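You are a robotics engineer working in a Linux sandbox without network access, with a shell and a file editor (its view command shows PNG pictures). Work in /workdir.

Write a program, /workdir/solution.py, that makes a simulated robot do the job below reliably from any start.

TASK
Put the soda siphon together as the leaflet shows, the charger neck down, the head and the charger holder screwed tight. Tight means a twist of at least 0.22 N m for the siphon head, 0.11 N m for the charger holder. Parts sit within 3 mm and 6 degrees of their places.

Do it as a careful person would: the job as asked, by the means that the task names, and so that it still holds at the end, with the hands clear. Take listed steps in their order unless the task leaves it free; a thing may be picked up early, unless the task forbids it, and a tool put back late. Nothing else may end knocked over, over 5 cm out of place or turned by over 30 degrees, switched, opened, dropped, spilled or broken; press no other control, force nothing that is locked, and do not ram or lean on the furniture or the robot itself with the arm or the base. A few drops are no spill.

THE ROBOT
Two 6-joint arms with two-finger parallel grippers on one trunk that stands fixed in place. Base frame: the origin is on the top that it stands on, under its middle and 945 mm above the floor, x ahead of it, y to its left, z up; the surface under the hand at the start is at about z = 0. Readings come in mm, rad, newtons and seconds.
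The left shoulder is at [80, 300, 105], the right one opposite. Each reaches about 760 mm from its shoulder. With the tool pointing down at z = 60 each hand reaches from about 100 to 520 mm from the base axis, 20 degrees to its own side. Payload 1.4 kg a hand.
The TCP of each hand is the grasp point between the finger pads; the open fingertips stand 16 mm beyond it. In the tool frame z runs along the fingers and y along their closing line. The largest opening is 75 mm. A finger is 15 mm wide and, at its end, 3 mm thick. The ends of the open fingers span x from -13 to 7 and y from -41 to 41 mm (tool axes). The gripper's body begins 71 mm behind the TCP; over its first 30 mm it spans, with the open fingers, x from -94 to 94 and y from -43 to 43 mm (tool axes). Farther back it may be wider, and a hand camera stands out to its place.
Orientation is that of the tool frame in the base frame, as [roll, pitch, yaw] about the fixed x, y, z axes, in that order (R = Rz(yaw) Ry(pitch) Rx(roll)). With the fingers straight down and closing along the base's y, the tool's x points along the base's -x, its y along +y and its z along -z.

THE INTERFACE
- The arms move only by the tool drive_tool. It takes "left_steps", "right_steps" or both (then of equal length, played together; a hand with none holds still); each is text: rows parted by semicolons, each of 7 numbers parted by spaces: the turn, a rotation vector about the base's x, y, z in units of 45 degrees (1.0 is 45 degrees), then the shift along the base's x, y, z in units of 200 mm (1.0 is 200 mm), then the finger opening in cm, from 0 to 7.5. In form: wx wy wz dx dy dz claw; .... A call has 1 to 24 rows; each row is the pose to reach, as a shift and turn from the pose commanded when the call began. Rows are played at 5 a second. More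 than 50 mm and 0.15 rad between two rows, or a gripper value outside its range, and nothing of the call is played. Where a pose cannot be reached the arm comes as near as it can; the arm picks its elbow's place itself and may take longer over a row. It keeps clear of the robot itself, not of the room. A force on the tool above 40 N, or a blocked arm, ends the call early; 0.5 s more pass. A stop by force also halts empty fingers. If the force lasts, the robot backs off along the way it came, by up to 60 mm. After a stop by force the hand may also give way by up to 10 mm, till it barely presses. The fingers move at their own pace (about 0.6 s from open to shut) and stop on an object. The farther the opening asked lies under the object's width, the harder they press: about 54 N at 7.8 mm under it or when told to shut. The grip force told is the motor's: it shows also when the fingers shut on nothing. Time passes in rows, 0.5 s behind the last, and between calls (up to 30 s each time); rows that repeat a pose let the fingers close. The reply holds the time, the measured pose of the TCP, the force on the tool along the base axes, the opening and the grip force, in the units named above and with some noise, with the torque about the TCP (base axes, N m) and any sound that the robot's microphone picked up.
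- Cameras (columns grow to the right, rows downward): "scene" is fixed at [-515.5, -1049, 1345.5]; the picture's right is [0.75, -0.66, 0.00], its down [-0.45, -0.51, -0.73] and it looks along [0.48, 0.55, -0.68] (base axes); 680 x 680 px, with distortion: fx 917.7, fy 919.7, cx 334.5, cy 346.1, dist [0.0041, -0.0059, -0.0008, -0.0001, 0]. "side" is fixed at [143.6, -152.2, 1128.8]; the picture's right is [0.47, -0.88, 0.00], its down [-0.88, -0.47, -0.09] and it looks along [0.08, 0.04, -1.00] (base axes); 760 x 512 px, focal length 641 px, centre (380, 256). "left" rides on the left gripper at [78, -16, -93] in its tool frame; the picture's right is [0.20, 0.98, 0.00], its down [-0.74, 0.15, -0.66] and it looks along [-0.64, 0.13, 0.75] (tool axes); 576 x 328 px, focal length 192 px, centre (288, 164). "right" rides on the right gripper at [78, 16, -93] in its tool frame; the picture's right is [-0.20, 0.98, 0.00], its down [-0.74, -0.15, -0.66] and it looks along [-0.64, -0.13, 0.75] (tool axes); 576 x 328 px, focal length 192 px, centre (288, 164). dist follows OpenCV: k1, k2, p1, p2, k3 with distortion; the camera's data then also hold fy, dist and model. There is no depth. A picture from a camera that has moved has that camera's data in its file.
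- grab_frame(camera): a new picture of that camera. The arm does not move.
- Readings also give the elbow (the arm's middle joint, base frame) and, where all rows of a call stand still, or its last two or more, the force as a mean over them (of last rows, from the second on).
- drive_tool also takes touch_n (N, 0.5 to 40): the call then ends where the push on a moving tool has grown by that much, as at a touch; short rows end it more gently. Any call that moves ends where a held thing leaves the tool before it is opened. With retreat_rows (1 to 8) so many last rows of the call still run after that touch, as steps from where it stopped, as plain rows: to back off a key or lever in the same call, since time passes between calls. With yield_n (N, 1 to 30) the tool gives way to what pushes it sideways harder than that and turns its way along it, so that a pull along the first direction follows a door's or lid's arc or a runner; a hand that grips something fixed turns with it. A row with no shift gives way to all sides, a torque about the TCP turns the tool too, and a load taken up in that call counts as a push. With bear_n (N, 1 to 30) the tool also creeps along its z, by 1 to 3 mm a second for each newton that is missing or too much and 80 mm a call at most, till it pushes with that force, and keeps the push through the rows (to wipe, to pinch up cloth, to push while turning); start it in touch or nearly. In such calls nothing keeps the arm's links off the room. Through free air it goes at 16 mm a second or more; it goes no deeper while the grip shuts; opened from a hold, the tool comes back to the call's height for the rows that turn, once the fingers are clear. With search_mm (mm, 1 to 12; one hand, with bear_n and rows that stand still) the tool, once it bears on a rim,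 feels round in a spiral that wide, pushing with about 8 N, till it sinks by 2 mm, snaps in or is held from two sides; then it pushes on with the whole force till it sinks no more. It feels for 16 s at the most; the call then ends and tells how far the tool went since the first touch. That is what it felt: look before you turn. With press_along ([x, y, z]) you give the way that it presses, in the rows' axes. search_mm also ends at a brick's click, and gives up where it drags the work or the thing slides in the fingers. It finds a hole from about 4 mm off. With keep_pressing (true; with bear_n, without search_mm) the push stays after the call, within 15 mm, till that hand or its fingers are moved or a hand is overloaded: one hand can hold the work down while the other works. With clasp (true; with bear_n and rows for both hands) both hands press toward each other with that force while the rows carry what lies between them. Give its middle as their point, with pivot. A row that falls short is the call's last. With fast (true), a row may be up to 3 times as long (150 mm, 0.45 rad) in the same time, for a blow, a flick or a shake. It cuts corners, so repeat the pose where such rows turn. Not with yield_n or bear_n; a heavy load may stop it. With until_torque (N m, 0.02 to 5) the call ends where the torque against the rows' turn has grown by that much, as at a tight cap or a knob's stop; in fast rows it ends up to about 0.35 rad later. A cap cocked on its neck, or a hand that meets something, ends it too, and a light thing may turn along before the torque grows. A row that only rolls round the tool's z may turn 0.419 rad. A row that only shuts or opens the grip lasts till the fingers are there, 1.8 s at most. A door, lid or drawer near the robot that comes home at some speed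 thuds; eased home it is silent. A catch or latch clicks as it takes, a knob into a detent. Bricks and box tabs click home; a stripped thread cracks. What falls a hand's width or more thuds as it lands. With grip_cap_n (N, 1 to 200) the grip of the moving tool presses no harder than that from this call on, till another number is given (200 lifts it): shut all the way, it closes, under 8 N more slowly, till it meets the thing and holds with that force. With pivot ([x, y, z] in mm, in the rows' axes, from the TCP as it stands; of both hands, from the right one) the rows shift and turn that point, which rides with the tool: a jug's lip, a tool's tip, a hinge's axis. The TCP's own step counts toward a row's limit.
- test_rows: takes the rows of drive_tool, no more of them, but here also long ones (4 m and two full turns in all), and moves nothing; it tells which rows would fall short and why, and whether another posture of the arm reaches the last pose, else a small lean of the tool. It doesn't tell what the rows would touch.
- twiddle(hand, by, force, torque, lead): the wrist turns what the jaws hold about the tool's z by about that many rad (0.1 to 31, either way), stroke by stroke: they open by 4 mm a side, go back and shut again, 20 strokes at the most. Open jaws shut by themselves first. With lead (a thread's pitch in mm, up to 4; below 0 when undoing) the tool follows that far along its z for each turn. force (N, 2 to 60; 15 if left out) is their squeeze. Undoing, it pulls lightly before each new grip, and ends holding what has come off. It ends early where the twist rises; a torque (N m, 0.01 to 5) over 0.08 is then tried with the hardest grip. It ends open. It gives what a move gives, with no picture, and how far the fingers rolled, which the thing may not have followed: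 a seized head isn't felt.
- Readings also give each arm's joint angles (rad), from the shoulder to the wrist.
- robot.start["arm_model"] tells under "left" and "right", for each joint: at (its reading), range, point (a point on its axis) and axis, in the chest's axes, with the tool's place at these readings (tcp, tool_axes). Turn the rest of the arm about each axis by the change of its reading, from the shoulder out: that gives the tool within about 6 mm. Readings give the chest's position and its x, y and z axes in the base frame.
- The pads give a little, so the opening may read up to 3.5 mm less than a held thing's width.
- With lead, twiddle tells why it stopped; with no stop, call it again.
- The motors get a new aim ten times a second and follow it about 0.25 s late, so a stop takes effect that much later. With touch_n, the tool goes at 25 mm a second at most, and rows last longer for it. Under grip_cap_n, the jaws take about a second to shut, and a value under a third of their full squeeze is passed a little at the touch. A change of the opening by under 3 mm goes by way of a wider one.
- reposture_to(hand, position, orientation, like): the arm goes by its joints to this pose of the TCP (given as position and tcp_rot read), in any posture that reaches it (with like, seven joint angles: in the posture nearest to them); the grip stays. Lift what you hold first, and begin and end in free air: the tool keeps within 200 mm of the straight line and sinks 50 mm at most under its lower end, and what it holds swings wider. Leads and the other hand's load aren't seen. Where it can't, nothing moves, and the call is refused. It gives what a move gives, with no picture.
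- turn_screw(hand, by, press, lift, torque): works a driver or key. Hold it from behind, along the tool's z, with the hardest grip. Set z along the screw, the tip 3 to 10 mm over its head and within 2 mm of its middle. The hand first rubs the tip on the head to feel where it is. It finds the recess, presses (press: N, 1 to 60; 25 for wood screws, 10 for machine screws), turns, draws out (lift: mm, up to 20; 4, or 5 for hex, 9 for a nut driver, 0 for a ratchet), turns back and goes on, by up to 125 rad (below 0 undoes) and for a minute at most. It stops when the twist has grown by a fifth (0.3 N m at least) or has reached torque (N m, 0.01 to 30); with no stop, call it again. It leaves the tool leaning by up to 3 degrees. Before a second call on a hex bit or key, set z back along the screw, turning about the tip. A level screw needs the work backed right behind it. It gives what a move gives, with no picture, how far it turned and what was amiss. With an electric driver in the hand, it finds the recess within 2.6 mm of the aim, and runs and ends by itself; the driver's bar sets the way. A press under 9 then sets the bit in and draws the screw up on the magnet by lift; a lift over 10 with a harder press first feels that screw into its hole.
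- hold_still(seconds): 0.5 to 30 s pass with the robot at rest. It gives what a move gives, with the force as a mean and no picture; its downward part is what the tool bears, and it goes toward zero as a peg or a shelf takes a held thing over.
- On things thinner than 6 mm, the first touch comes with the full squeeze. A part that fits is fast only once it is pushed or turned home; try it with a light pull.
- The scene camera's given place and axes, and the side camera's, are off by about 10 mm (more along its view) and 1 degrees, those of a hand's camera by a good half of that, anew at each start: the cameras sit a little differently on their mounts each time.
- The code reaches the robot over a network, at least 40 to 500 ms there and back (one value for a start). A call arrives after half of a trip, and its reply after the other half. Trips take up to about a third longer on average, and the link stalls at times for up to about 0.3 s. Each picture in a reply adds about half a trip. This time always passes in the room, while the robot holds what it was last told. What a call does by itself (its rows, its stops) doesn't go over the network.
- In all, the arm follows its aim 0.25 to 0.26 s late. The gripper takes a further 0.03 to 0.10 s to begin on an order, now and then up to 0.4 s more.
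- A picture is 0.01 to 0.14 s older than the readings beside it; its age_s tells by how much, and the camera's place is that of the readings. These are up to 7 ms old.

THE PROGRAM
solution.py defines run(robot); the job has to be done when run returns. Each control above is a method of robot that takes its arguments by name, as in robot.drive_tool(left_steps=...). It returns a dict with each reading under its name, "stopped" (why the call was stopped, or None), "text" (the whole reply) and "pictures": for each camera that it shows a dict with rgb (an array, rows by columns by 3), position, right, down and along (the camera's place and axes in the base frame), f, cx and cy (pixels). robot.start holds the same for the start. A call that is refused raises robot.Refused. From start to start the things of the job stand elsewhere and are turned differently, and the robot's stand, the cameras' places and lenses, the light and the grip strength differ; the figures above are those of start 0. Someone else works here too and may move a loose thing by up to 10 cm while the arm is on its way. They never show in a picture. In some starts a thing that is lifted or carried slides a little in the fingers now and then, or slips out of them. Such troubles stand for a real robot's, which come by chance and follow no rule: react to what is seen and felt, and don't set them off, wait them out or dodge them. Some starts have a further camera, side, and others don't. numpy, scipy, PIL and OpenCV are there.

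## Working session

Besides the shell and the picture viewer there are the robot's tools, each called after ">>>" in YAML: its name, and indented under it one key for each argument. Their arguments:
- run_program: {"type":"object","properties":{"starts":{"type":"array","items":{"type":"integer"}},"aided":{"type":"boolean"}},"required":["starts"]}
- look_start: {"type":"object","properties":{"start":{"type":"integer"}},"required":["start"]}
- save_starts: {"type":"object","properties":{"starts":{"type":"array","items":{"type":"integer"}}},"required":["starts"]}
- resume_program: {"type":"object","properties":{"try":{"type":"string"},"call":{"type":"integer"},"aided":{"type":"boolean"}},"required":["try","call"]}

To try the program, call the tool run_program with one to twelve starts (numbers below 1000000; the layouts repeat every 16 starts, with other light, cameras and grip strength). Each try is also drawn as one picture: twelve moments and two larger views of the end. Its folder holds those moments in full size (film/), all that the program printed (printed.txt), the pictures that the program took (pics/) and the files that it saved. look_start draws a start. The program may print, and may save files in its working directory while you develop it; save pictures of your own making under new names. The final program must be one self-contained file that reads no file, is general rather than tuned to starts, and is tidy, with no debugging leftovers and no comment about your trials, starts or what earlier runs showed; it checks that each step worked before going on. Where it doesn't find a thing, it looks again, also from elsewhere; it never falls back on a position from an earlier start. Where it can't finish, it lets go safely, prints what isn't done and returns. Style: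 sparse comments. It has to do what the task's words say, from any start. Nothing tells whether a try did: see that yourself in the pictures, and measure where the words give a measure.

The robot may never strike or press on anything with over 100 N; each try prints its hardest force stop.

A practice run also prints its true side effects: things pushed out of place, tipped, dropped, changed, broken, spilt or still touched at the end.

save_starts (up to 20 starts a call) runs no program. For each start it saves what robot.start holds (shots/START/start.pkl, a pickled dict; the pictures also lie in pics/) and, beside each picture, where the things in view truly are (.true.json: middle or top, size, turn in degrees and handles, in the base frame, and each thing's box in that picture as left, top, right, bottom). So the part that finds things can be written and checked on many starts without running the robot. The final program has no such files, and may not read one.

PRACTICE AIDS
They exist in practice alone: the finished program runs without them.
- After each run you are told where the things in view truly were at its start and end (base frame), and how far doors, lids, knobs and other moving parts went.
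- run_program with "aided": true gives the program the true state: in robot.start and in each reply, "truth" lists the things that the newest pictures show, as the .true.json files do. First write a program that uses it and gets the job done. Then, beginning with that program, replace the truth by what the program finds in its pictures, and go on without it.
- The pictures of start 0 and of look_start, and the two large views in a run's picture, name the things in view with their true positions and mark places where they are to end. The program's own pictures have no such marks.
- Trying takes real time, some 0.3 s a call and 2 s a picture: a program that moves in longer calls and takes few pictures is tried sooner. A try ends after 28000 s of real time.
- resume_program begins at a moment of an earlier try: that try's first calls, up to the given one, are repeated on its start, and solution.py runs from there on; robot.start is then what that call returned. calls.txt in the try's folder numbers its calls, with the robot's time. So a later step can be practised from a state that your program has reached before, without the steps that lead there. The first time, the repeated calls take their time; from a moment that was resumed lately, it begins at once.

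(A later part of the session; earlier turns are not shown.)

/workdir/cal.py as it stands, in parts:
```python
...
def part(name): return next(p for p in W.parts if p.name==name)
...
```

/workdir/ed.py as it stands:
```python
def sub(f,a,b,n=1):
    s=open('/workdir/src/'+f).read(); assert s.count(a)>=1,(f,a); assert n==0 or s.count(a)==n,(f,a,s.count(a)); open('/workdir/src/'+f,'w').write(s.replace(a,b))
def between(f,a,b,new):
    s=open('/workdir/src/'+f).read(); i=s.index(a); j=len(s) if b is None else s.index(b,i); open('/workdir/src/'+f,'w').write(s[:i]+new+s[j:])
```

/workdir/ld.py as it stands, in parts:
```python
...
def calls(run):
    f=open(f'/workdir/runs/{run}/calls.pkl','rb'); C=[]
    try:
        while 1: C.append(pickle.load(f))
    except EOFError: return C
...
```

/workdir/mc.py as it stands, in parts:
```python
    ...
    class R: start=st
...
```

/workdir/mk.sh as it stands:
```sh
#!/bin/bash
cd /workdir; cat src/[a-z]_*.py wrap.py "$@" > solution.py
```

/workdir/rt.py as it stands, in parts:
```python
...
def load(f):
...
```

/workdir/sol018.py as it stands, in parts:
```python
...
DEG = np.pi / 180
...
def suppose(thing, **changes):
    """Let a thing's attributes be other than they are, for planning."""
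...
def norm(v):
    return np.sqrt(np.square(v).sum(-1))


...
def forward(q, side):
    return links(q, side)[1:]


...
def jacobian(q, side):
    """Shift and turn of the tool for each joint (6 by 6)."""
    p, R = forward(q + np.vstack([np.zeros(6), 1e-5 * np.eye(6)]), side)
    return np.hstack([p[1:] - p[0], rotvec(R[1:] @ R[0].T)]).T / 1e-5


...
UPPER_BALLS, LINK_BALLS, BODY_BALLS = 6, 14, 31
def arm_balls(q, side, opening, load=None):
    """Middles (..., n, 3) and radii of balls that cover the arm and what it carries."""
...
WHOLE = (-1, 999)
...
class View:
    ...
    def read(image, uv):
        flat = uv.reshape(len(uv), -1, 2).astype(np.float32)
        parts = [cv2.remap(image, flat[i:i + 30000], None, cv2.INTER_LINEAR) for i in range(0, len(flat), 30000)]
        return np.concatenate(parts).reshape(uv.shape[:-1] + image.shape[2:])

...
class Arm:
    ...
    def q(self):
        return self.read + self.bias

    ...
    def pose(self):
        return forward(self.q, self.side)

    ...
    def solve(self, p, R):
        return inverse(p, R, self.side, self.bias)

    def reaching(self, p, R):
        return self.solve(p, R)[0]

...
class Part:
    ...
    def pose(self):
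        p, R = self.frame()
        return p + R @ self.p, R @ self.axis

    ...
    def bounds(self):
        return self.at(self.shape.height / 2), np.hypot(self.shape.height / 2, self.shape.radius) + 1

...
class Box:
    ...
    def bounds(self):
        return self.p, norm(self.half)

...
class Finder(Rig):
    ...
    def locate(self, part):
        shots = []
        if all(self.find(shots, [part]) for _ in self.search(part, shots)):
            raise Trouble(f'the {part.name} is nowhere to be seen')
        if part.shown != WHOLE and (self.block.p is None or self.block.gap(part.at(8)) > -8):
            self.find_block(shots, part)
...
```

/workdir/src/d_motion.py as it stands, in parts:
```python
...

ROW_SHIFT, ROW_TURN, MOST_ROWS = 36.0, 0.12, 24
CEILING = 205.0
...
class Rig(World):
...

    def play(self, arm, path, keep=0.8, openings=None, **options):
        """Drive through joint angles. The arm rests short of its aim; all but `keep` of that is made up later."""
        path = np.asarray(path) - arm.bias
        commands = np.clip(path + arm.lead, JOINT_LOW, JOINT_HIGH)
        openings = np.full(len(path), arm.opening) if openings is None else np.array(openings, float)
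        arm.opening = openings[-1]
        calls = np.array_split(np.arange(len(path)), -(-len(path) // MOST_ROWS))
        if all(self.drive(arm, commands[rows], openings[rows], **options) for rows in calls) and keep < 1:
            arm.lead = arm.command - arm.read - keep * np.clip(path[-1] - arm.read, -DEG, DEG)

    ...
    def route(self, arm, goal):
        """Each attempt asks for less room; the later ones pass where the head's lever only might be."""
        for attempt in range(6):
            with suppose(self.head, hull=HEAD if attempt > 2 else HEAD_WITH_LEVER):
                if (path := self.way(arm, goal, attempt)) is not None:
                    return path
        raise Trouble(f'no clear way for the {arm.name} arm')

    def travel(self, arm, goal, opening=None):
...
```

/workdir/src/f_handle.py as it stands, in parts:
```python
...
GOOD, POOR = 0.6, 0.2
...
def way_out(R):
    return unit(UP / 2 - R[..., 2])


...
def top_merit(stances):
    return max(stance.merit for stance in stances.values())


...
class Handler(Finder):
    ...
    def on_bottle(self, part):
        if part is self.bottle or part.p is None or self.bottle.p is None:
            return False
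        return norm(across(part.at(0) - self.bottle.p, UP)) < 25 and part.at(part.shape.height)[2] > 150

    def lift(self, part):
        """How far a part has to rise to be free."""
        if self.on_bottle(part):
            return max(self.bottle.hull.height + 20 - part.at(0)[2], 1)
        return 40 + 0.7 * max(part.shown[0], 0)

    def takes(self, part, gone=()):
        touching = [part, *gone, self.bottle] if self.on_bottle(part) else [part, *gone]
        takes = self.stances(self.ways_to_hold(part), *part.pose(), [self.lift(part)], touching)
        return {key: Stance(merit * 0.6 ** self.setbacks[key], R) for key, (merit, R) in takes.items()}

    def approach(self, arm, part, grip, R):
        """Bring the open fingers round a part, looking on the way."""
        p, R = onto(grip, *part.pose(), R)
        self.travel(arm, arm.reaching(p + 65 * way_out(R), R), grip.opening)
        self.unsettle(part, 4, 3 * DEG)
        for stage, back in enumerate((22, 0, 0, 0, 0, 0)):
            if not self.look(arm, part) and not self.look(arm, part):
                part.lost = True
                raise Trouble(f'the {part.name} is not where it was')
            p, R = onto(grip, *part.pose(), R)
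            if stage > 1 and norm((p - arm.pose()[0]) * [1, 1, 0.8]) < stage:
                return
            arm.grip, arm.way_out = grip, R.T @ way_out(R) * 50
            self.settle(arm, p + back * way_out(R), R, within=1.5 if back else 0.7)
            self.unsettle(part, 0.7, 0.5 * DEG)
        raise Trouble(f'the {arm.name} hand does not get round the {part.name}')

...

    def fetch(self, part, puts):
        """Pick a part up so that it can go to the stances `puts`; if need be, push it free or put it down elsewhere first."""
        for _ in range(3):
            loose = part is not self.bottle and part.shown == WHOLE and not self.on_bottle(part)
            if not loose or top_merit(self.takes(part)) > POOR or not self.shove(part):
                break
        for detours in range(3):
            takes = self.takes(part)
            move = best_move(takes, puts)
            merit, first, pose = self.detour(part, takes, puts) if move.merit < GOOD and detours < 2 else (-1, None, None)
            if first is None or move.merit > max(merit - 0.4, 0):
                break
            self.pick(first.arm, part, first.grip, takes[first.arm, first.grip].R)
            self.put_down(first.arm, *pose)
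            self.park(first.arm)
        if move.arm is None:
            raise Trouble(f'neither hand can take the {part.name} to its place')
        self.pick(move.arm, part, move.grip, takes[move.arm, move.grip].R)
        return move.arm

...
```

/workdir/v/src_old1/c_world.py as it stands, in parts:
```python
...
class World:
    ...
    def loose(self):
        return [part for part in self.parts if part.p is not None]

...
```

```bash
cd /workdir && cat > a5.py <<'E'
from ld import *
import re
np.set_printoptions(precision=2)
rows=pickle.load(open('rows.pkl','rb'))
out=[]
for r in rows:
    side=1 if r[2]=='left' else -1
    X,rad=arm_balls(r[4],side,50.)
    D=norm(X[LINK_BALLS:,None]-X[None,UPPER_BALLS:2*UPPER_BALLS])-rad[LINK_BALLS:,None]-rad[None,UPPER_BALLS:2*UPPER_BALLS]
    i,j=np.unravel_index(D.argmin(),D.shape)
    out.append((D.min(),i,j,r[:3],r[4],(r[3]-r[4])/DEG,re.findall('of: (.*)',r[6])))
out.sort(key=lambda o:o[0])
for o in out[:45]: print('%.0f'%o[0],*o[1:])
print(np.percentile([o[0] for o in out],[1,5,20,50]))
print()
for o in sorted(out,key=lambda o:-o[4][3]-abs(o[4][4]-1.57)/2)[:30]: print('%.0f'%o[0],*o[1:])
E
OMP_NUM_THREADS=1 python3 a5.py | cut -c1-250 | head -120
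```

```text
2 10 5 ('015_start181', 407, 'left') [1.44 0.04 1.27 1.51 2.82 1.21] [ 0.46  1.   -1.25  2.68  0.33  2.23] ['[0.0, -0.698]']
3 10 5 ('015_start181', 409, 'left') [ 1.35 -0.04  1.48  1.22  2.79  1.01] [-0.19 -0.79  1.31 -1.33 -0.4  -0.87] ['[3.316, -1.047]']
3 10 5 ('015_start181', 410, 'left') [ 1.34 -0.04  1.51  1.17  2.78  0.98] [-0.25 -0.69  0.95 -1.1  -0.3  -0.51] ['[3.142, -1.047]']
3 10 5 ('016_start193', 721, 'right') [ 0.29 -0.12  1.43  1.51  0.36 -1.28] [-0.19  0.49 -0.52  0.24 -0.55 -0.48] ['[3.665, -0.698]']
3 10 5 ('015_start178', 387, 'right') [ 0.34 -0.12  1.44  1.52  0.37 -1.26] [-0.49  1.04 -1.46  2.59 -0.5  -2.24] ['[0.349, -0.698]']
3 10 5 ('018_start210', 425, 'right') [ 0.33 -0.08  1.41  1.52  0.37 -1.33] [-0.    0.1  -0.2  -0.51 -0.45  0.29] ['[3.665, -0.698]']
3 10 5 ('018_start208', 816, 'left') [1.21 0.29 0.97 1.5  2.76 1.24] [-0.13  0.74 -1.61  0.71  0.17  0.19] ['[0.524, -0.698]']
3 10 5 ('015_start184', 455, 'left') [1.42 0.3  0.96 1.51 2.76 1.15] [ 0.31  1.62 -2.44  4.1   0.31  2.79] ['[0.0, 0.0]']
3 10 5 ('015_start181', 437, 'left') [ 1.29 -0.11  1.67  0.92  2.75  0.84] [-0.09  0.57 -0.74  0.29  0.09  0.14] ['[3.142, -1.222]']
3 10 5 ('015_start181', 448, 'left') [ 1.28 -0.09  1.66  0.94  2.75  0.85] [-0.17 -0.02  0.23 -0.72 -0.34 -0.19] ['[3.142, -1.222]']
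3 10 5 ('015_start181', 428, 'left') [ 1.29 -0.1   1.67  0.93  2.75  0.85] [ 0.11  0.28 -0.44 -0.01 -0.1  -0.16] ['[3.142, -1.222]']
3 10 5 ('015_start181', 446, 'left') [ 1.29 -0.1   1.66  0.93  2.75  0.85] [-0.07  0.12 -0.16 -0.26  0.04 -0.11] ['[3.142, -1.222]']
3 10 5 ('018_start216', 550, 'left') [1.42 0.32 0.93 1.49 2.75 1.2 ] [ 0.11  0.9  -1.84  1.72  0.15  0.87] ['[0.349, -0.698]']
3 10 5 ('015_start181', 440, 'left') [ 1.29 -0.1   1.66  0.92  2.75  0.84] [ 0.15  0.15  0.06 -0.22  0.03 -0.17] ['[3.142, -1.222]']
4 10 5 ('015_start181', 412, 'left') [ 1.29 -0.08  1.61  0.99  2.75  0.87] [-0.25 -0.37  1.   -1.12 -0.24 -0.64] ['[3.142, -1.222]']
4 10 5 ('015_start181', 240, 'left') [1.4  0.09 1.3  1.53 2.75 1.33] [ 0.51  1.45 -1.99  3.05  0.25  2.37] ['[0.0, 0.0]']
4 10 5 ('015_start181', 413, 'left') [ 1.28 -0.08  1.62  0.98  2.75  0.86] [-0.12 -0.25  0.55 -0.63 -0.1  -0.21] ['[3.142, -1.222]']
4 10 5 ('015_start181', 422, 'left') [ 1.29 -0.09  1.65  0.95  2.75  0.85] [ 0.36  0.16 -0.05  0.07  0.42  0.22] ['[3.142, -1.222]']
4 10 5 ('015_start181', 416, 'left') [ 1.28 -0.1   1.65  0.93  2.75  0.84] [ 0.2   0.44 -0.36  0.25  0.17  0.17] ['[3.142, -1.222]']
4 10 5 ('015_start181', 419, 'left') [ 1.28 -0.1   1.65  0.94  2.75  0.85] [ 0.25  0.29 -0.34  0.42  0.36  0.45] ['[3.142, -1.222]']
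4 10 5 ('016_start193', 723, 'right') [ 0.42 -0.22  1.68  1.08  0.4  -0.96] [ 0.21 -0.36  0.36 -0.52  0.54  0.4 ] ['[3.142, -1.047]']
4 10 5 ('015_start182', 476, 'left') [1.44 0.33 0.92 1.51 2.75 1.15] [ 0.22  1.5  -2.39  2.13  0.41  1.19] ['[0.0, -0.873]']
4 10 5 ('015_start181', 425, 'left') [ 1.29 -0.1   1.66  0.95  2.75  0.86] [ 0.07  0.11  0.32 -0.8   0.21 -0.38] ['[3.142, -1.222]']
4 10 5 ('015_start181', 443, 'left') [ 1.28 -0.1   1.68  0.9   2.75  0.82] [ 0.05  0.56 -0.82  0.75  0.24  0.7 ] ['[2.967, -1.222]']
4 10 5 ('015_start181', 434, 'left') [ 1.29 -0.1   1.67  0.92  2.74  0.84] [ 0.22  0.33 -0.58  0.3   0.4   0.27] ['[3.142, -1.222]']
4 10 5 ('015_start184', 457, 'left') [1.34 0.22 1.21 1.25 2.74 1.02] [-0.13 -0.27  0.01  0.08 -0.1  -0.07] ['[3.142, -1.047]']
4 10 5 ('015_start181', 242, 'left') [1.31 0.05 1.5  1.27 2.74 1.16] [-0.18 -0.14 -0.07 -0.11 -0.41 -0.66] ['[3.491, -0.873]']
4 10 5 ('015_start178', 389, 'right') [ 0.45 -0.2   1.65  1.15  0.4  -1.01] [ 0.05 -0.39  0.66 -0.21 -0.11 -0.13] ['[3.316, -1.047]']
4 10 5 ('015_start178', 390, 'right') [ 0.46 -0.2   1.66  1.13  0.4  -1.  ] [ 0.01 -0.61  0.74 -0.4   0.12 -0.04] ['[3.316, -1.047]']
4 10 5 ('015_start181', 431, 'left') [ 1.28 -0.11  1.67  0.92  2.74  0.83] [ 0.11  0.53 -0.51  0.31  0.44  0.24] ['[3.142, -1.222]']
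4 10 5 ('015_start184', 458, 'left') [1.34 0.21 1.22 1.21 2.74 1.  ] [-0.13 -0.31  0.04 -0.13 -0.22 -0.25] ['[3.142, -1.047]']
4 10 5 ('016_start193', 724, 'right') [ 0.42 -0.24  1.69  1.07  0.4  -0.95] [ 0.31  0.08 -0.03 -0.04  0.54  0.17] ['[3.142, -1.047]']
4 10 5 ('015_start181', 243, 'left') [1.31 0.05 1.5  1.25 2.73 1.15] [-0.26 -0.53  0.4  -0.65 -0.38 -0.77] ['[3.316, -0.873]']
4 10 5 ('018_start214', 492, 'left') [1.43 0.35 0.88 1.51 2.73 1.17] [0.24 0.06 0.43 0.12 0.3  0.24] ['[0.349, -0.873]']
4 10 5 ('018_start208', 818, 'left') [1.11 0.18 1.26 1.16 2.73 1.  ] [-0.42 -0.25 -0.15 -0.4  -0.37 -0.79] ['[3.142, -1.047]']
4 10 5 ('015_start182', 470, 'left') [1.43 0.32 0.94 1.5  2.73 1.17] [ 0.3   1.38 -1.71  0.61  0.79  0.11] ['[0.524, -0.873]']
4 10 5 ('015_start182', 551, 'left') [1.43 0.33 0.92 1.49 2.72 1.15] [ 0.65  0.93 -1.6   1.83  0.74  1.07] ['[0.524, -0.873]']
4 10 5 ('018_start208', 819, 'left') [1.11 0.17 1.28 1.14 2.72 0.98] [-0.36  0.25 -1.11  0.56 -0.49 -0.07] ['[3.142, -1.047]']
4 10 5 ('016_start204', 543, 'left') [-0.7   0.    2.03  1.24  0.42 -1.43] [-0.5  -0.02 -0.08  0.43 -0.35 -0.06] ['[0.524, -3.665]']
4 10 5 ('015_start184', 460, 'left') [1.3  0.18 1.34 1.03 2.72 0.89] [-0.17 -0.33  0.14 -0.09 -0.08 -0.1 ] ['[3.142, -1.047]']
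4 10 5 ('018_start214', 495, 'left') [1.35 0.23 1.21 1.13 2.71 0.96] [ 0.07 -0.08 -0.01  0.62 -0.05  0.41] ['[3.142, -1.047]']
4 10 5 ('018_start214', 494, 'left') [1.36 0.24 1.2  1.14 2.71 0.97] [-0.04 -0.32  0.38 -0.16  0.02  0.06] ['[3.142, -1.047]']
4 10 5 ('018_start210', 429, 'right') [ 0.48 -0.19  1.66  1.09  0.43 -0.95] [ 0.13 -0.44  0.52 -0.32  0.38  0.66] ['[3.142, -1.047]']
4 10 5 ('018_start210', 427, 'right') [ 0.48 -0.19  1.66  1.08  0.43 -0.95] [ 0.08 -0.15  0.32 -0.5   0.17  0.44] ['[3.142, -1.047]']
4 10 5 ('018_start210', 428, 'right') [ 0.48 -0.19  1.66  1.09  0.43 -0.95] [ 0.04 -0.3   0.45 -0.47  0.27  0.53] ['[3.142, -1.047]']
[ 4.59  6.26 11.33 15.97]

2 10 5 ('015_start181', 407, 'left') [1.44 0.04 1.27 1.51 2.82 1.21] [ 0.46  1.   -1.25  2.68  0.33  2.23] ['[0.0, -0.698]']
3 10 5 ('018_start210', 425, 'right') [ 0.33 -0.08  1.41  1.52  0.37 -1.33] [-0.    0.1  -0.2  -0.51 -0.45  0.29] ['[3.665, -0.698]']
3 10 5 ('015_start178', 387, 'right') [ 0.34 -0.12  1.44  1.52  0.37 -1.26] [-0.49  1.04 -1.46  2.59 -0.5  -2.24] ['[0.349, -0.698]']
4 10 5 ('015_start181', 240, 'left') [1.4  0.09 1.3  1.53 2.75 1.33] [ 0.51  1.45 -1.99  3.05  0.25  2.37] ['[0.0, 0.0]']
3 10 5 ('016_start193', 721, 'right') [ 0.29 -0.12  1.43  1.51  0.36 -1.28] [-0.19  0.49 -0.52  0.24 -0.55 -0.48] ['[3.665, -0.698]']
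3 10 5 ('015_start184', 455, 'left') [1.42 0.3  0.96 1.51 2.76 1.15] [ 0.31  1.62 -2.44  4.1   0.31  2.79] ['[0.0, 0.0]']
3 10 5 ('018_start208', 816, 'left') [1.21 0.29 0.97 1.5  2.76 1.24] [-0.13  0.74 -1.61  0.71  0.17  0.19] ['[0.524, -0.698]']
4 10 5 ('015_start182', 476, 'left') [1.44 0.33 0.92 1.51 2.75 1.15] [ 0.22  1.5  -2.39  2.13  0.41  1.19] ['[0.0, -0.873]']
4 10 5 ('018_start214', 492, 'left') [1.43 0.35 0.88 1.51 2.73 1.17] [0.24 0.06 0.43 0.12 0.3  0.24] ['[0.349, -0.873]']
5 10 5 ('015_start185', 249, 'left') [1.28 0.19 1.2  1.51 2.7  1.33] [ 0.17  0.59 -0.91  0.52 -0.33  0.1 ] ['[0.698, -0.698]']
5 10 5 ('016_start193', 469, 'right') [ 0.34 -0.07  1.46  1.51  0.44 -1.38] [ 0.32  0.27 -0.53  0.   -0.06 -0.01] ['[3.665, -0.524]']
3 10 5 ('018_start216', 550, 'left') [1.42 0.32 0.93 1.49 2.75 1.2 ] [ 0.11  0.9  -1.84  1.72  0.15  0.87] ['[0.349, -0.698]']
4 10 5 ('015_start182', 470, 'left') [1.43 0.32 0.94 1.5  2.73 1.17] [ 0.3   1.38 -1.71  0.61  0.79  0.11] ['[0.524, -0.873]']
4 10 5 ('015_start182', 551, 'left') [1.43 0.33 0.92 1.49 2.72 1.15] [ 0.65  0.93 -1.6   1.83  0.74  1.07] ['[0.524, -0.873]']
6 10 5 ('016_start199', 444, 'right') [ 0.07  0.12  1.26  1.51  0.5  -1.38] [-0.05  0.23 -0.2  -0.01 -0.26  0.18] ['[0.524, -0.524]']
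5 10 5 ('018_start214', 265, 'right') [ 0.32  0.11  1.27  1.49  0.47 -1.41] [ 0.33 -0.19  0.3   1.32  0.08  0.37] ['[0.524, -0.524]']
5 10 5 ('015_start184', 267, 'left') [1.4  0.26 1.09 1.47 2.66 1.17] [ 0.18  0.78 -0.61  0.54  0.24  0.73] ['[3.491, -0.873]']
5 10 5 ('018_start216', 363, 'left') [1.41 0.27 1.1  1.46 2.66 1.18] [ 0.01  0.68 -0.85  0.74  0.2   0.63] ['[3.491, -0.873]']
6 10 5 ('015_start180', 449, 'right') [ 0.55  0.01  1.18  1.47  0.53 -1.1 ] [-0.01 -0.04  0.15  0.16  0.18 -0.08] ['[3.316, -0.873]']
7 10 5 ('015_start185', 358, 'left') [ 0.27  0.12  1.07  1.48  0.55 -0.97] [ 0.53 -0.09  0.25 -0.52 -0.22  0.3 ] ['[1.047, -3.142]']
8 10 5 ('018_start212', 397, 'left') [1.48 0.05 1.13 1.51 2.51 1.13] [-0.01  0.16 -0.39 -0.    0.13 -0.3 ] ['[0.349, -0.873]']
6 10 5 ('015_start180', 355, 'left') [ 0.41 -0.04  1.24  1.45  0.52 -0.99] [ 0.63 -0.57  0.73 -0.41 -0.02  0.47] ['[1.047, -3.316]']
8 10 5 ('018_start212', 209, 'right') [ 0.59  0.05  1.22  1.49  0.61 -1.2 ] [ 0.56  0.61 -0.8   0.44  0.54 -0.16] ['[3.491, -0.698]']
8 10 5 ('018_start216', 274, 'right') [ 1.11 -0.36  1.43  1.48  2.53  0.58] [ 0.3   0.34 -0.7   0.95  0.19  0.85] ['[1.571, -1.047]']
7 10 5 ('015_start185', 427, 'left') [1.26 0.12 1.09 1.47 2.55 1.05] [-0.22  0.17 -0.74  0.14 -0.11 -0.66] ['[3.316, -0.873]']
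9 10 5 ('018_start210', 236, 'right') [ 0.49 -0.07  1.36  1.5   0.67 -1.15] [ 0.29  0.28  0.09 -0.47 -0.28  0.01] ['[3.491, -0.873]']
8 10 5 ('015_start178', 196, 'right') [ 0.49 -0.08  1.38  1.5   0.66 -1.15] [ 0.48  0.44 -0.34 -0.07 -0.01 -0.07] ['[3.491, -0.873]']
9 10 5 ('015_start182', 237, 'right') [ 0.41  0.07  1.19  1.5   0.69 -1.16] [ 0.13  0.67 -0.99  1.03  0.02 -0.04] ['[0.349, -0.873]']
5 10 5 ('018_start208', 630, 'right') [ 0.45  0.51  0.74  1.38  0.46 -1.26] [-0.28  2.78 -4.96  7.63 -0.06 -1.39] ['[0.175, -0.698]']
5 10 5 ('018_start208', 570, 'right') [ 0.46  0.51  0.73  1.38  0.47 -1.28] [-0.22  2.28 -4.38  7.8  -0.34 -0.63] ['[0.175, -0.698]']
```

```bash
cd /workdir && cat > a3.py <<'E'
from ld import *
np.set_printoptions(precision=2)
def J(rep,h): return np.array(rep[h+'_joint angles'],float)[[0,1,3,4,5,6]]
rows=pickle.load(open('rows.pkl','rb')); R={(r[0],r[1]):r for r in rows}
for run,idx in (('018_start208',(558,568,569,570,594,596,630,632,633,640,816,818)),('015_start177',(45,46,47)),('015_start184',(455,457)),('015_start181',(240,407))):
    C=calls(run)
    for i in idx:
        r=R[run,i]; h=r[2]; side=1 if h=='left' else -1; rep=C[i][2]; Jm=jacobian(r[4],side); Jm[:3]/=1000
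        print(run,i,r[4],'err',(r[3]-r[4])/DEG,'tau',Jm.T@np.r_[rep[h+'_force'],rep[h+'_ft_torque']],'sv %.3f'%np.linalg.svd(Jm)[1][-1],list(rep.get('pictures',{})))
E
OMP_NUM_THREADS=1 python3 a3.py; ls runs/018_start208/film runs/018_start208/pics | head -30; sed -n 566,572p runs/018_start208/calls.txt | cut -c1-200
```

```text
018_start208 558 [-0.19 -0.5   1.58  1.19  1.43 -0.14] err [-0.13 -0.09 -0.55  0.33  0.13  0.42] tau [ 0.09 -0.1  -0.66 -0.51 -0.09  0.02] sv 0.095 []
018_start208 568 [ 0.46  0.5   0.72  1.38  0.47 -1.27] err [-0.36  1.62 -2.53  7.91 -0.23 -0.77] tau [ 2.05  0.93  1.13  0.64 -0.12 -0.05] sv 0.044 []
018_start208 569 [ 0.45  0.52  0.7   1.37  0.46 -1.28] err [ 0.09  1.37 -2.32  8.09  0.15 -0.54] tau [ 1.4   0.88  1.01  0.54 -0.03 -0.09] sv 0.042 []
018_start208 570 [ 0.46  0.51  0.73  1.38  0.47 -1.28] err [-0.22  2.28 -4.38  7.8  -0.34 -0.63] tau [ 1.56  1.02  1.33  0.84  0.04 -0.01] sv 0.045 []
018_start208 594 [ 0.45  0.53  0.69  1.37  0.47 -1.28] err [-0.23  1.04 -2.13  8.2  -0.48 -0.64] tau [ 2.24  0.75  1.19  0.83 -0.21 -0.07] sv 0.042 []
018_start208 596 [ 0.45  0.54  0.68  1.37  0.46 -1.28] err [-0.37  0.66 -2.71  8.49 -0.29 -0.71] tau [-0.23  0.03 -0.38 -0.64  0.18 -0.38] sv 0.040 []
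018_start208 630 [ 0.45  0.51  0.74  1.38  0.46 -1.26] err [-0.28  2.78 -4.96  7.63 -0.06 -1.39] tau [1.37 0.93 1.14 0.67 0.   0.01] sv 0.045 []
018_start208 632 [ 0.53  0.46  0.97  1.3   0.49 -1.11] err [ 0.09  0.33 -1.07  1.24  0.2  -0.63] tau [-1.19 -0.05 -0.84 -0.82  0.16 -0.16] sv 0.064 []
018_start208 633 [ 0.53  0.43  1.01  1.22  0.49 -1.11] err [-0.    0.26 -0.85  0.69 -0.06 -0.49] tau [1.09 1.03 1.62 1.03 0.05 0.19] sv 0.067 []
018_start208 640 [ 0.57  0.37  1.16  1.04  0.49 -1.03] err [ 0.02  0.47 -0.81  0.68 -0.19 -0.39] tau [ 1.21  0.4   1.07  0.77 -0.16  0.16] sv 0.077 []
018_start208 816 [1.21 0.29 0.97 1.5  2.76 1.24] err [-0.13  0.74 -1.61  0.71  0.17  0.19] tau [-0.34  0.56  0.76  0.41 -0.25 -0.09] sv 0.055 []
018_start208 818 [1.11 0.18 1.26 1.16 2.73 1.  ] err [-0.42 -0.25 -0.15 -0.4  -0.37 -0.79] tau [ 0.37 -0.24 -0.43 -0.21  0.    0.03] sv 0.073 []
015_start177 45 [0.98 0.   1.72 0.56 1.57 0.01] err [ 0.02 -1.79 -1.7  -5.69  0.18  0.03] tau [-0.26  2.5   2.07  0.62  0.11 -0.04] sv 0.136 []
015_start177 46 [0.98 0.01 1.72 0.56 1.56 0.01] err [-0.28 -1.68 -1.7  -6.11 -0.51  0.13] tau [ 0.44  2.79  2.96  1.19 -0.15  0.  ] sv 0.136 []
015_start177 47 [0.97 0.01 1.72 0.56 1.55 0.01] err [-0.12 -1.81 -1.79 -6.06 -0.18  0.18] tau [-0.03  3.27  4.19  2.03  0.04  0.  ] sv 0.136 []
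015_start184 455 [1.42 0.3  0.96 1.51 2.76 1.15] err [ 0.31  1.62 -2.44  4.1   0.31  2.79] tau [ 0.6  -0.45 -0.66 -0.37  0.13  0.07] sv 0.055 []
015_start184 457 [1.34 0.22 1.21 1.25 2.74 1.02] err [-0.13 -0.27  0.01  0.08 -0.1  -0.07] tau [ 1.09  0.08 -0.81 -0.73 -0.14  0.16] sv 0.068 []
015_start181 240 [1.4  0.09 1.3  1.53 2.75 1.33] err [ 0.51  1.45 -1.99  3.05  0.25  2.37] tau [-0.83  0.03  0.97  0.71 -0.19 -0.16] sv 0.064 []
015_start181 407 [1.44 0.04 1.27 1.51 2.82 1.21] err [ 0.46  1.   -1.25  2.68  0.33  2.23] tau [-0.83  0.24  0.73  0.39 -0.14 -0.08] sv 0.052 []
runs/018_start208/film:
00_0s.png
01_44s.png
02_84s.png
03_186s.png
04_279s.png
05_404s.png
06_572s.png
07_785s.png
08_1020s.png
09_1258s.png
10_1470s.png
11_1660s.png

runs/018_start208/pics:
000_left.json
000_left.png
000_right.json
000_right.png
000_scene.json
000_scene.png
000_side.json
000_side.png
006_left.json
006_left.png
009_left.json
009_left.png
012_left.json
012_left.png
015_left.json
566 1101.2 s drive_tool
567 1101.4 s grab_frame
568 1106.5 s drive_tool
569 1108.7 s drive_tool
570 1110.5 s drive_tool
571 1111.4 s drive_tool
572 1113.1 s drive_tool
```

```bash
cd /workdir && cat mc3.py ed.py; (OMP_NUM_THREADS=1 timeout 560 python3 mc3.py 400 | tail -60)
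```

```text
from mc import *
def show(w,part,tag):
    t=time.time(); S=list(w.shoves(part)); b=max(S,key=lambda s:s[0],default=None)
    if b is None: print(tag,'NO SHOVE',time.time()-t); return False
    m,arm,R,s,e=b; a=unit(e-s); mid=part.at(part.shape.height/2)
    back=norm(e-s)-57; p0=part.p
    ext=max((-(part.p+z*part.axis-mid)@a+part.shape.radius_at(z)*norm(across(a,part.axis))) for z in (1,part.shape.height-1))
    part.p=part.p+a*(45+ext); r=top_merit(w.takes(part))
    print(tag,len(S),'m%.2f'%m,arm.name,'az%.0f tilt%.0f'%(bearing(-R[:,0])/DEG,np.arccos(-R[2,2])/DEG),s,e,'-> %.2f'%r,'%.1fs'%(time.time()-t)); return r>POOR
if __name__=='__main__':
    C=Counter()
    for i,N,w,part,near,g in cases(int(sys.argv[1])):
        w.bottle.p=np.array([-900.,0,0]); best=top_merit(w.takes(part))
        if best<=POOR:
            tag=f'{i} {N} {part.name} {part.at(part.shape.height/2)} {near} {g:.0f} {best:.2f}'
            ok=False
            for k in range(3):
                p0=part.p
                if (ok:=show(w,part,tag if k==0 else "     again")) or part.p is p0: break
            C[ok]+=1
    print(C)
def sub(f,a,b,n=1):
    s=open('/workdir/src/'+f).read(); assert s.count(a)>=1,(f,a); assert n==0 or s.count(a)==n,(f,a,s.count(a)); open('/workdir/src/'+f,'w').write(s.replace(a,b))
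def between(f,a,b,new):
    s=open('/workdir/src/'+f).read(); i=s.index(a); j=len(s) if b is None else s.index(b,i); open('/workdir/src/'+f,'w').write(s[:i]+new+s[j:])
41 15 riser tube [208.8 251.2   9.3] block 0 -0.29 5 m-1.40 left az80 tilt0 [191.  233.4  21.4] [240.6 283.   21.4] -> 1.28 0.4s
48 2 charger [239.6  55.8   9. ] block 0 0.16 82 m1.91 right az140 tilt40 [282.9  84.6  22. ] [215.7  17.4  22. ] -> 1.27 0.8s
67 6 siphon head [510.6 -63.5  22.6] leaflet 1 -1.00 NO SHOVE 0.3548572063446045
72 7 siphon head [ 611.  -298.7   22.6] leaflet 0 -1.00 NO SHOVE 0.23712396621704102
101 2 riser tube [205.6 234.6   9.3] block 0 -0.57 1 m-1.09 left az-80 tilt40 [180.2 234.9  22. ] [245.4 261.9  22. ] -> 1.28 0.5s
102 2 siphon head [159.7 257.   22.6] block 0 -0.35 NO SHOVE 0.10246610641479492
127 8 siphon head [ 392.1 -194.8   22.6] charger holder 16 0.19 9 m-1.31 right az80 tilt0 [ 414.1 -141.7   21.4] [ 374.9 -236.4   21.4] -> 1.26 0.2s
128 8 charger [230.5 294.8   9. ] block 10 -0.40 18 m-0.12 left az40 tilt0 [195.1 330.2  21.4] [262.3 263.   21.4] -> -0.14 0.3s
     again 36 m0.99 left az-80 tilt40 [247.3 286.4  22. ] [314.5 219.2  22. ] -> 1.24 0.4s
167 6 siphon head [ 247.1 -188.5   22.6] charger holder 1 -0.57 33 m1.92 right az-40 tilt40 [ 213.6 -243.7   22. ] [ 256.5 -140.3   22. ] -> 1.28 0.7s
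172 7 siphon head [468.5  27.3  22.6] leaflet 1 0.14 5 m-0.62 left az-20 tilt40 [411. -17.  22.] [490.7  62.7  22. ] -> 0.51 0.3s
180 9 measuring sleeve [178.5 -27.   13.7] siphon head 0 0.15 NO SHOVE 1.5265474319458008
206 3 riser tube [325.7 151.5   9.3] block 5 0.09 33 m1.96 left az20 tilt0 [284.4 251.3  21.4] [342.9 109.9  21.4] -> 1.23 1.4s
232 9 siphon head [297.5  93.4  22.6] block 0 -0.18 61 m2.11 left az20 tilt40 [243.9 133.9  22. ] [319.7  58.1  22. ] -> 1.28 0.7s
238 10 charger [112.1  82.2   9. ] block 0 -0.16 4 m1.23 right az120 tilt40 [75.5 90.5 22. ] [158.8  56.   22. ] -> 1.22 0.8s
242 15 siphon head [ 143.1 -194.5   22.6] leaflet 19 -1.00 21 m1.01 left az-40 tilt40 [  71.6 -161.6   22. ] [ 176.8 -205.1   22. ] -> -0.78 0.6s
     again 66 m2.93 right az80 tilt20 [ 199.9 -287.7   22.8] [ 199.9 -178.9   22.8] -> 1.23 0.6s
253 2 charger [156.  222.4   9. ] block 1 -0.12 NO SHOVE 0.24066734313964844
270 7 measuring sleeve [577.9 -88.9  13.7] leaflet 0 -1.00 NO SHOVE 0.29123473167419434
272 7 siphon head [ 421.1 -148.2   22.6] leaflet 6 0.07 23 m0.65 right az0 tilt20 [ 439.2 -205.1   22.8] [ 398.5 -106.7   22.8] -> 1.23 0.4s
278 8 charger [169.4 193.    9. ] block 10 -0.46 12 m0.68 left az-140 tilt0 [169.4 219.8  21.4] [169.4 148.   21.4] -> 1.27 0.5s
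295 2 measuring sleeve [246.3 205.9  13.7] block 0 -0.11 3 m1.27 left az20 tilt0 [226.6 253.5  21.4] [263.5 164.4  21.4] -> 0.43 0.8s
316 6 riser tube [430.2 -35.8   9.3] bottle 1 -0.79 10 m1.56 left az-80 tilt40 [434.7 -41.   22. ] [411.2  15.9  22. ] -> 1.27 0.5s
323 7 charger [436.8  88.9   9. ] block 16 0.11 45 m1.42 left az20 tilt20 [477.2 105.9  22.8] [390.1  69.8  22.8] -> 1.28 0.4s
328 8 charger [296.8 192.7   9. ] block 1 -0.46 NO SHOVE 0.34689974784851074
337 10 siphon head [ 481.5 -237.8   22.6] leaflet 0 -1.00 NO SHOVE 0.2283787727355957
343 15 charger [274.8  -3.9   9. ] bottle 1 -0.20 27 m1.92 right az0 tilt40 [264.5  46.1  22. ] [264.5 -48.9  22. ] -> 1.26 0.6s
363 4 charger [554.5  78.1   9. ] leaflet 0 -1.00 NO SHOVE 0.2659914493560791
371 7 riser tube [ 613.9 -141.1    9.3] leaflet 0 -1.00 NO SHOVE 0.2308657169342041
Counter({np.True_: 17, False: 10})
```

```bash
cd /workdir && cp -r src src_018 && cat > e9.py <<'E'
exec(open('ed.py').read())
sub('d_motion.py','''        for _ in range(3):
            with suppose(arm, width=max(arm.width, arm.opening)):
                path = self.route(arm, goal)
            self.play(arm, path)
            if norm(forward(goal, arm.side)[0] - arm.pose()[0]) < 30:
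''','''        for allowed in (30, 30, 45):
            with suppose(arm, width=max(arm.width, arm.opening)):
                path = self.route(arm, goal)
            self.play(arm, path, most=TRAVEL_ROWS)
            if norm(forward(goal, arm.side)[0] - arm.pose()[0]) < allowed:
''')
sub('d_motion.py','ROW_SHIFT, ROW_TURN, MOST_ROWS = 36.0, 0.12, 24','ROW_SHIFT, ROW_TURN, MOST_ROWS, TRAVEL_ROWS = 36.0, 0.12, 24, 14')
sub('d_motion.py','def play(self, arm, path, keep=0.8, openings=None, **options):','def play(self, arm, path, keep=0.8, openings=None, most=MOST_ROWS, **options):')
sub('d_motion.py','-(-len(path) // MOST_ROWS))','-(-len(path) // most))')
sub('f_handle.py','''        self.travel(arm, arm.reaching(p + 65 * way_out(R), R), grip.opening)
''','''        q, room = arm.solve(p + np.outer([65, 55, 45], way_out(R)), R)
        self.travel(arm, q[np.minimum(room, 0.1).argmax()], grip.opening)
''')
sub('f_handle.py','''    def lift(self, part):''','''    def loose(self, part):
        return part is not self.bottle and part.p is not None and part.shown == WHOLE and not self.on_bottle(part)

    def neighbours(self, part):
        return [other for other in self.parts
                if other is not part and self.loose(other) and norm(other.bounds()[0] - part.bounds()[0]) < 140]

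    def lift(self, part):''')
between('f_handle.py','    def fetch(self','        for detours in range(3):','''    def make_room(self, part):
        """Push a part that is hard to get hold of, or its neighbours, away. These may have been knocked elsewhere."""
        for other in self.neighbours(part):
            with suppress(Trouble):
                self.locate(other)
        for _ in range(3):
            merit = top_merit(self.takes(part))
            if merit > POOR or not any(map(self.shove, [part] + self.neighbours(part) * bool(merit <= 0))):
                break

    def fetch(self, part, puts):
        """Pick a part up so that it can go to the stances `puts`; if need be, put it down elsewhere first."""
        if self.loose(part) and top_merit(self.takes(part)) <= POOR:
            self.make_room(part)
''')
sub('f_handle.py','''        if move.arm is None:
            raise''','''        if move.arm is None:
            part.lost = self.loose(part)
            raise''')
E
python3 e9.py && grep -n "def mock\|argv" mock.py | head; cat mock.py | head -80
```

```text
3:N,SEED=int(sys.argv[1]),int(sys.argv[2]); EV=sys.argv[3:]
# crude stand-in for the robot: kinematics, rule-based contacts and a flat renderer.  mock.py LAYOUT SEED [events]
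import pickle,sys,os,json,time,glob,shutil
N,SEED=int(sys.argv[1]),int(sys.argv[2]); EV=sys.argv[3:]
D=f'/workdir/runs/m{N}_{SEED}'; shutil.rmtree(D,ignore_errors=True); os.makedirs(D); src=open('/workdir/solution.py').read(); os.chdir(D); open('solution.py','w').write(src); exec(compile(src,D+'/solution.py','exec'))
rng=np.random.default_rng(SEED); INV={v:k for k,v in NM.items()}
class Mock:
    class Refused(Exception): pass
    def __init__(s):
        st=pickle.load(open(f'/workdir/shots/{N}/start.pkl','rb')); T={}
        for f in glob.glob(f'/workdir/shots/{N}/pics/000_*.true.json'):
            for t in json.load(open(f))['things']: T[NM.get(t['name'],t['name'])]=t
        w=s.w=World(); w.note(st); s.t=0; s.seat={}; s.turned={}; s.hits={}; s.cap={}; s.tz={}; s.twist={}; s.ev=list(EV)
        for k in NM.values(): getattr(w,k).p=np.r_[T[k]['centre'][:2],round(T[k]['foot_top_z'][0])].astype(float)
        w.block.p=np.array(T['parts block']['centre'],float); w.block.R=turn(UP*T['parts block']['yaw']*DEG)
        x,y=T['leaflet']['centre'][:2]; yaw=(T['leaflet']['yaw']+90)*DEG; s.board=BOARD@turn(yaw*UP).T+[x,y,0]
        w.leaflet.R=turn(yaw*UP)@basis(unit(BOARD[3]-BOARD[0]),[0,-1,0]); w.leaflet.p=s.board.mean(0)+46*w.leaflet.R[:,2]
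        for a in w.arms: a.error[:6]=rng.normal(size=6)*JOINT_OFFSET*.9; a.cmd=forward(a.read,a.side); a.eye=a.eye+rng.normal(size=3)*2; a.on=None; s.tz[a]=0
        s.start=s.reply(); s.start['pictures']={a.name:s.render(a) for a in w.arms}
    def reply(s,stopped=None):
        r=dict(text='',stopped=stopped,time_s=s.t)
        for a in s.w.arms: r.update({a.name+'_joint angles':np.insert(a.read,2,0),a.name+'_position':forward(a.read,a.side)[0],a.name+'_gripper_width':round(a.width,1),a.name+'_gripper_force':0,a.name+'_force':[0,0,round(getattr(a,'fz',0),1)],a.name+'_ft_torque':[0,0,round(s.tz[a]+rng.normal()*.04,2)]})
        return r
    def grab_frame(s,camera):
        s.t+=.5; return {'pictures':{camera:s.render(getattr(s.w,camera))},'truth':[dict(name=INV[KEY[p.name]],centre=p.at(p.shape.height/2).round(),tilt=round(np.arccos(min(p.pose()[1][2],1))/DEG)) for p in s.w.parts]}
    def render(s,a):
        w=s.w; p,R=a.pose(); eye=p+R@a.eye; C=a.lens@R.T; im=np.full((656,1152,3),(170,150,125),np.uint8); items=[]
        def col(c,k=0): return np.array([182,162,137])*np.exp(np.linalg.solve(TINTS.T,c)+k)-12
        def add(X,c,key=None): items.append((norm(X.mean(0)-eye) if key is None else key,X,c))
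        ring=level(np.arange(32)*np.pi/16)
        def pieces(part,z0=-1):
            q,ax=part.pose(); rr=ring@turn(swing(UP,ax+1e-9)).T; P=part.shape.profile; out=[]
            for (r0,h0),(r1,h1) in zip(P[:-1],P[1:]):
                if h1-h0>.3 and h1>z0: h0=max(h0,z0); out.append((q+ax*(h0+h1)/2,np.vstack([q+h0*ax+r0*rr,q+h1*ax+r1*rr]),col(part.colour[0],.28+.08*(r0>12))*(.8 if part is w.sleeve and r0<12 else 1),max(r0,r1)))
            return out
        bz=w.bottle.pose()[0]
        for part in w.parts:
            q,ax=part.pose(); z0=-1
            if w.block.gap(q+ax*2)<0: z0=52-q[2]
            inb=part is not w.bottle and norm((q-bz)[:2])<6 and ax[2]>.9
            if inb and not FITS[part.name].thread: z0=FITS[part.name].mouth+bz[2]-q[2]
            for m,X,c,r in pieces(part,z0): add(X,c,norm(m-eye)-(120 if inb and FITS[part.name].thread else 0)-(40 if z0>0 and not inb else 0)-(40 if part is w.holder and inb else 0))
        B=w.block.p+(grid([-1,1],[-1,1],[-1,1])*BLOCK_HALF)@w.block.R.T; d=norm(w.block.p-eye); add(B,col([-.7,.22,.24]),d+20); add(B[1::2],col([-.3,.22,.24]),d+19); add(s.board,col([.3,0,0]),2000)
        for b in w.other(a).balls(): add(b[:3]+ring@C*b[3]*.8,(50,50,50))
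        for f in finger_corners(a.width)+[HOUSING]: add(p+f@R.T,(45,45,45),-500)
        for _,X,c in sorted(items,key=lambda i:-i[0]):
            L=(X-eye)@C.T; 
            if (L[:,2]<5).any():
                if (L[:,2]>5).sum()<2 or len(X)==32: continue
                L[:,2]=np.maximum(L[:,2],5)
            uv=np.clip((L[:,:2]/L[:,2:]*192+[288,164])*2-.5,-2e4,2e4); cv2.fillConvexPoly(im,cv2.convexHull(np.round(uv*16).astype(np.int32)),np.clip(c,0,255).tolist(),8,4)
        im=np.clip(cv2.resize(im,(576,328),interpolation=cv2.INTER_AREA)+rng.normal(size=(328,576,3))*1.5,0,255).astype(np.uint8)
        return dict(rgb=im,position=eye,right=C[0],down=C[1],along=C[2],f=192.,cx=288.,cy=164.)
    def lay(s,part,xy=None,az=None):
        m=part.at(part.shape.height/2)*[1,1,0] if xy is None else np.r_[xy,0]; ax=part.pose()[1]; az=(bearing(ax) if abs(ax[2])<.8 else rng.uniform(0,6.28)) if az is None else az
        part.arm=None; part.p,part.axis=part.shape.lying(az); part.p=part.p+m
        for _ in range(200):
            b=part.balls()
            if min((o.gap(b[:,:3])-b[:,3]).min() for o in s.w.solids(part))>2: break
            part.p=part.p+np.r_[rng.normal(size=2)*8,0]
        print('   mock: lying',part.name,part.at(part.shape.height/2).round(),round(az/DEG))
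    def release(s,a):
        part,b=a.part,s.w.bottle; part.p,part.axis=part.pose(); part.arm=a.part=None
        if part is not b and norm((part.p-b.p)[:2])<6 and 10<part.p[2]<FITS[part.name].mouth-1: s.seat[part]=FITS[part.name].rest; s.turned[part]=0
        elif part.axis[2]>.98 and part.p[2]<(25 if part is b else 8) and part not in(s.w.riser,s.w.charger): part.p[2]=0; part.axis=UP
        else: s.lay(part)
    def drive_tool(s,**kw):
        w=s.w; a=w.left if 'left_steps' in kw else w.right; rows=np.array([r.split() for r in kw[a.name+'_steps'].split(';')],float); b=w.bottle
        P=a.cmd[0]+np.vstack([[0,0,0],rows[:,3:6]*200]); Rs=turn(np.vstack([[0,0,0],rows[:,:3]*np.pi/4]))@a.cmd[1]; x,y=strides(P,Rs); k=3 if kw.get('fast') else 1
        if len(rows)>24 or x.max()>50*k or y.max()>.15*k or rows[:,6].max()>7.5: print('   mock: REFUSED',x.max(),y.max()); raise s.Refused('too long')
        s.t+=len(rows)*.2+.9; stop=None
        for p,R,op in zip(P[1:],Rs[1:],rows[:,6]*10):
            az0=bearing(-a.pose()[1][:,0]); q,room=inverse(p,R,a.side,0); q=np.clip(q,JOINT_LOW-.035,JOINT_HIGH+.035)
            if room<-.05: s.hits['reach '+a.name]=(round(room,2),dev_n())
            a.cmd=p,R; a.read=q+rng.normal(size=6)*.0007; part=a.part
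            lo=tip_height(*a.pose(),a.width); a.fz=max(-lo,0)*1.7
            if lo<0: a.read=inverse(p-UP*lo,R,a.side,0)[0]
            if part:
                tip=part.at(0); floor=0 if part.pose()[1][2]>.9 else -99
                if part is not b and norm((tip-b.p)[:2])<16 and tip[2]>10:
                    f=FITS[part.name]; floor=f.rest if a.inside or norm((tip-b.p)[:2])<(5 if f.thread else 1.6) else f.mouth; a.inside=max(tip[2],floor)<f.mouth-.5
```

```bash
cd /workdir && ./mk.sh && cp solution.py sol019.py && rm -rf runs/00* runs/01[0-2]* && (OMP_NUM_THREADS=1 timeout 560 python3 mock.py 9 1 drop:head | tail -12 & OMP_NUM_THREADS=1 timeout 560 python3 mock.py 12 1 | tail -8; wait); df -h /workdir | tail -1
```

```text
12 1 [] seated 5 {'siphon head': 0.51, 'charger holder': np.float64(0.45)} hits {} sim 582 calls 377 cpu 174 unused []
maxrss 245
9 1 ['drop:head'] seated 5 {'siphon head': np.float64(0.43), 'charger holder': np.float64(0.42)} hits {'right siphon head': (np.float64(-4.3), 130)} sim 621 calls 394 cpu 198 unused []
        mock: lying siphon head [132. -58.  23.] 206
     Working on the siphon head: the siphon head slipped out of the right hand.
maxrss 245
/dev/vda        252G  7.3G   74G   9% /
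```

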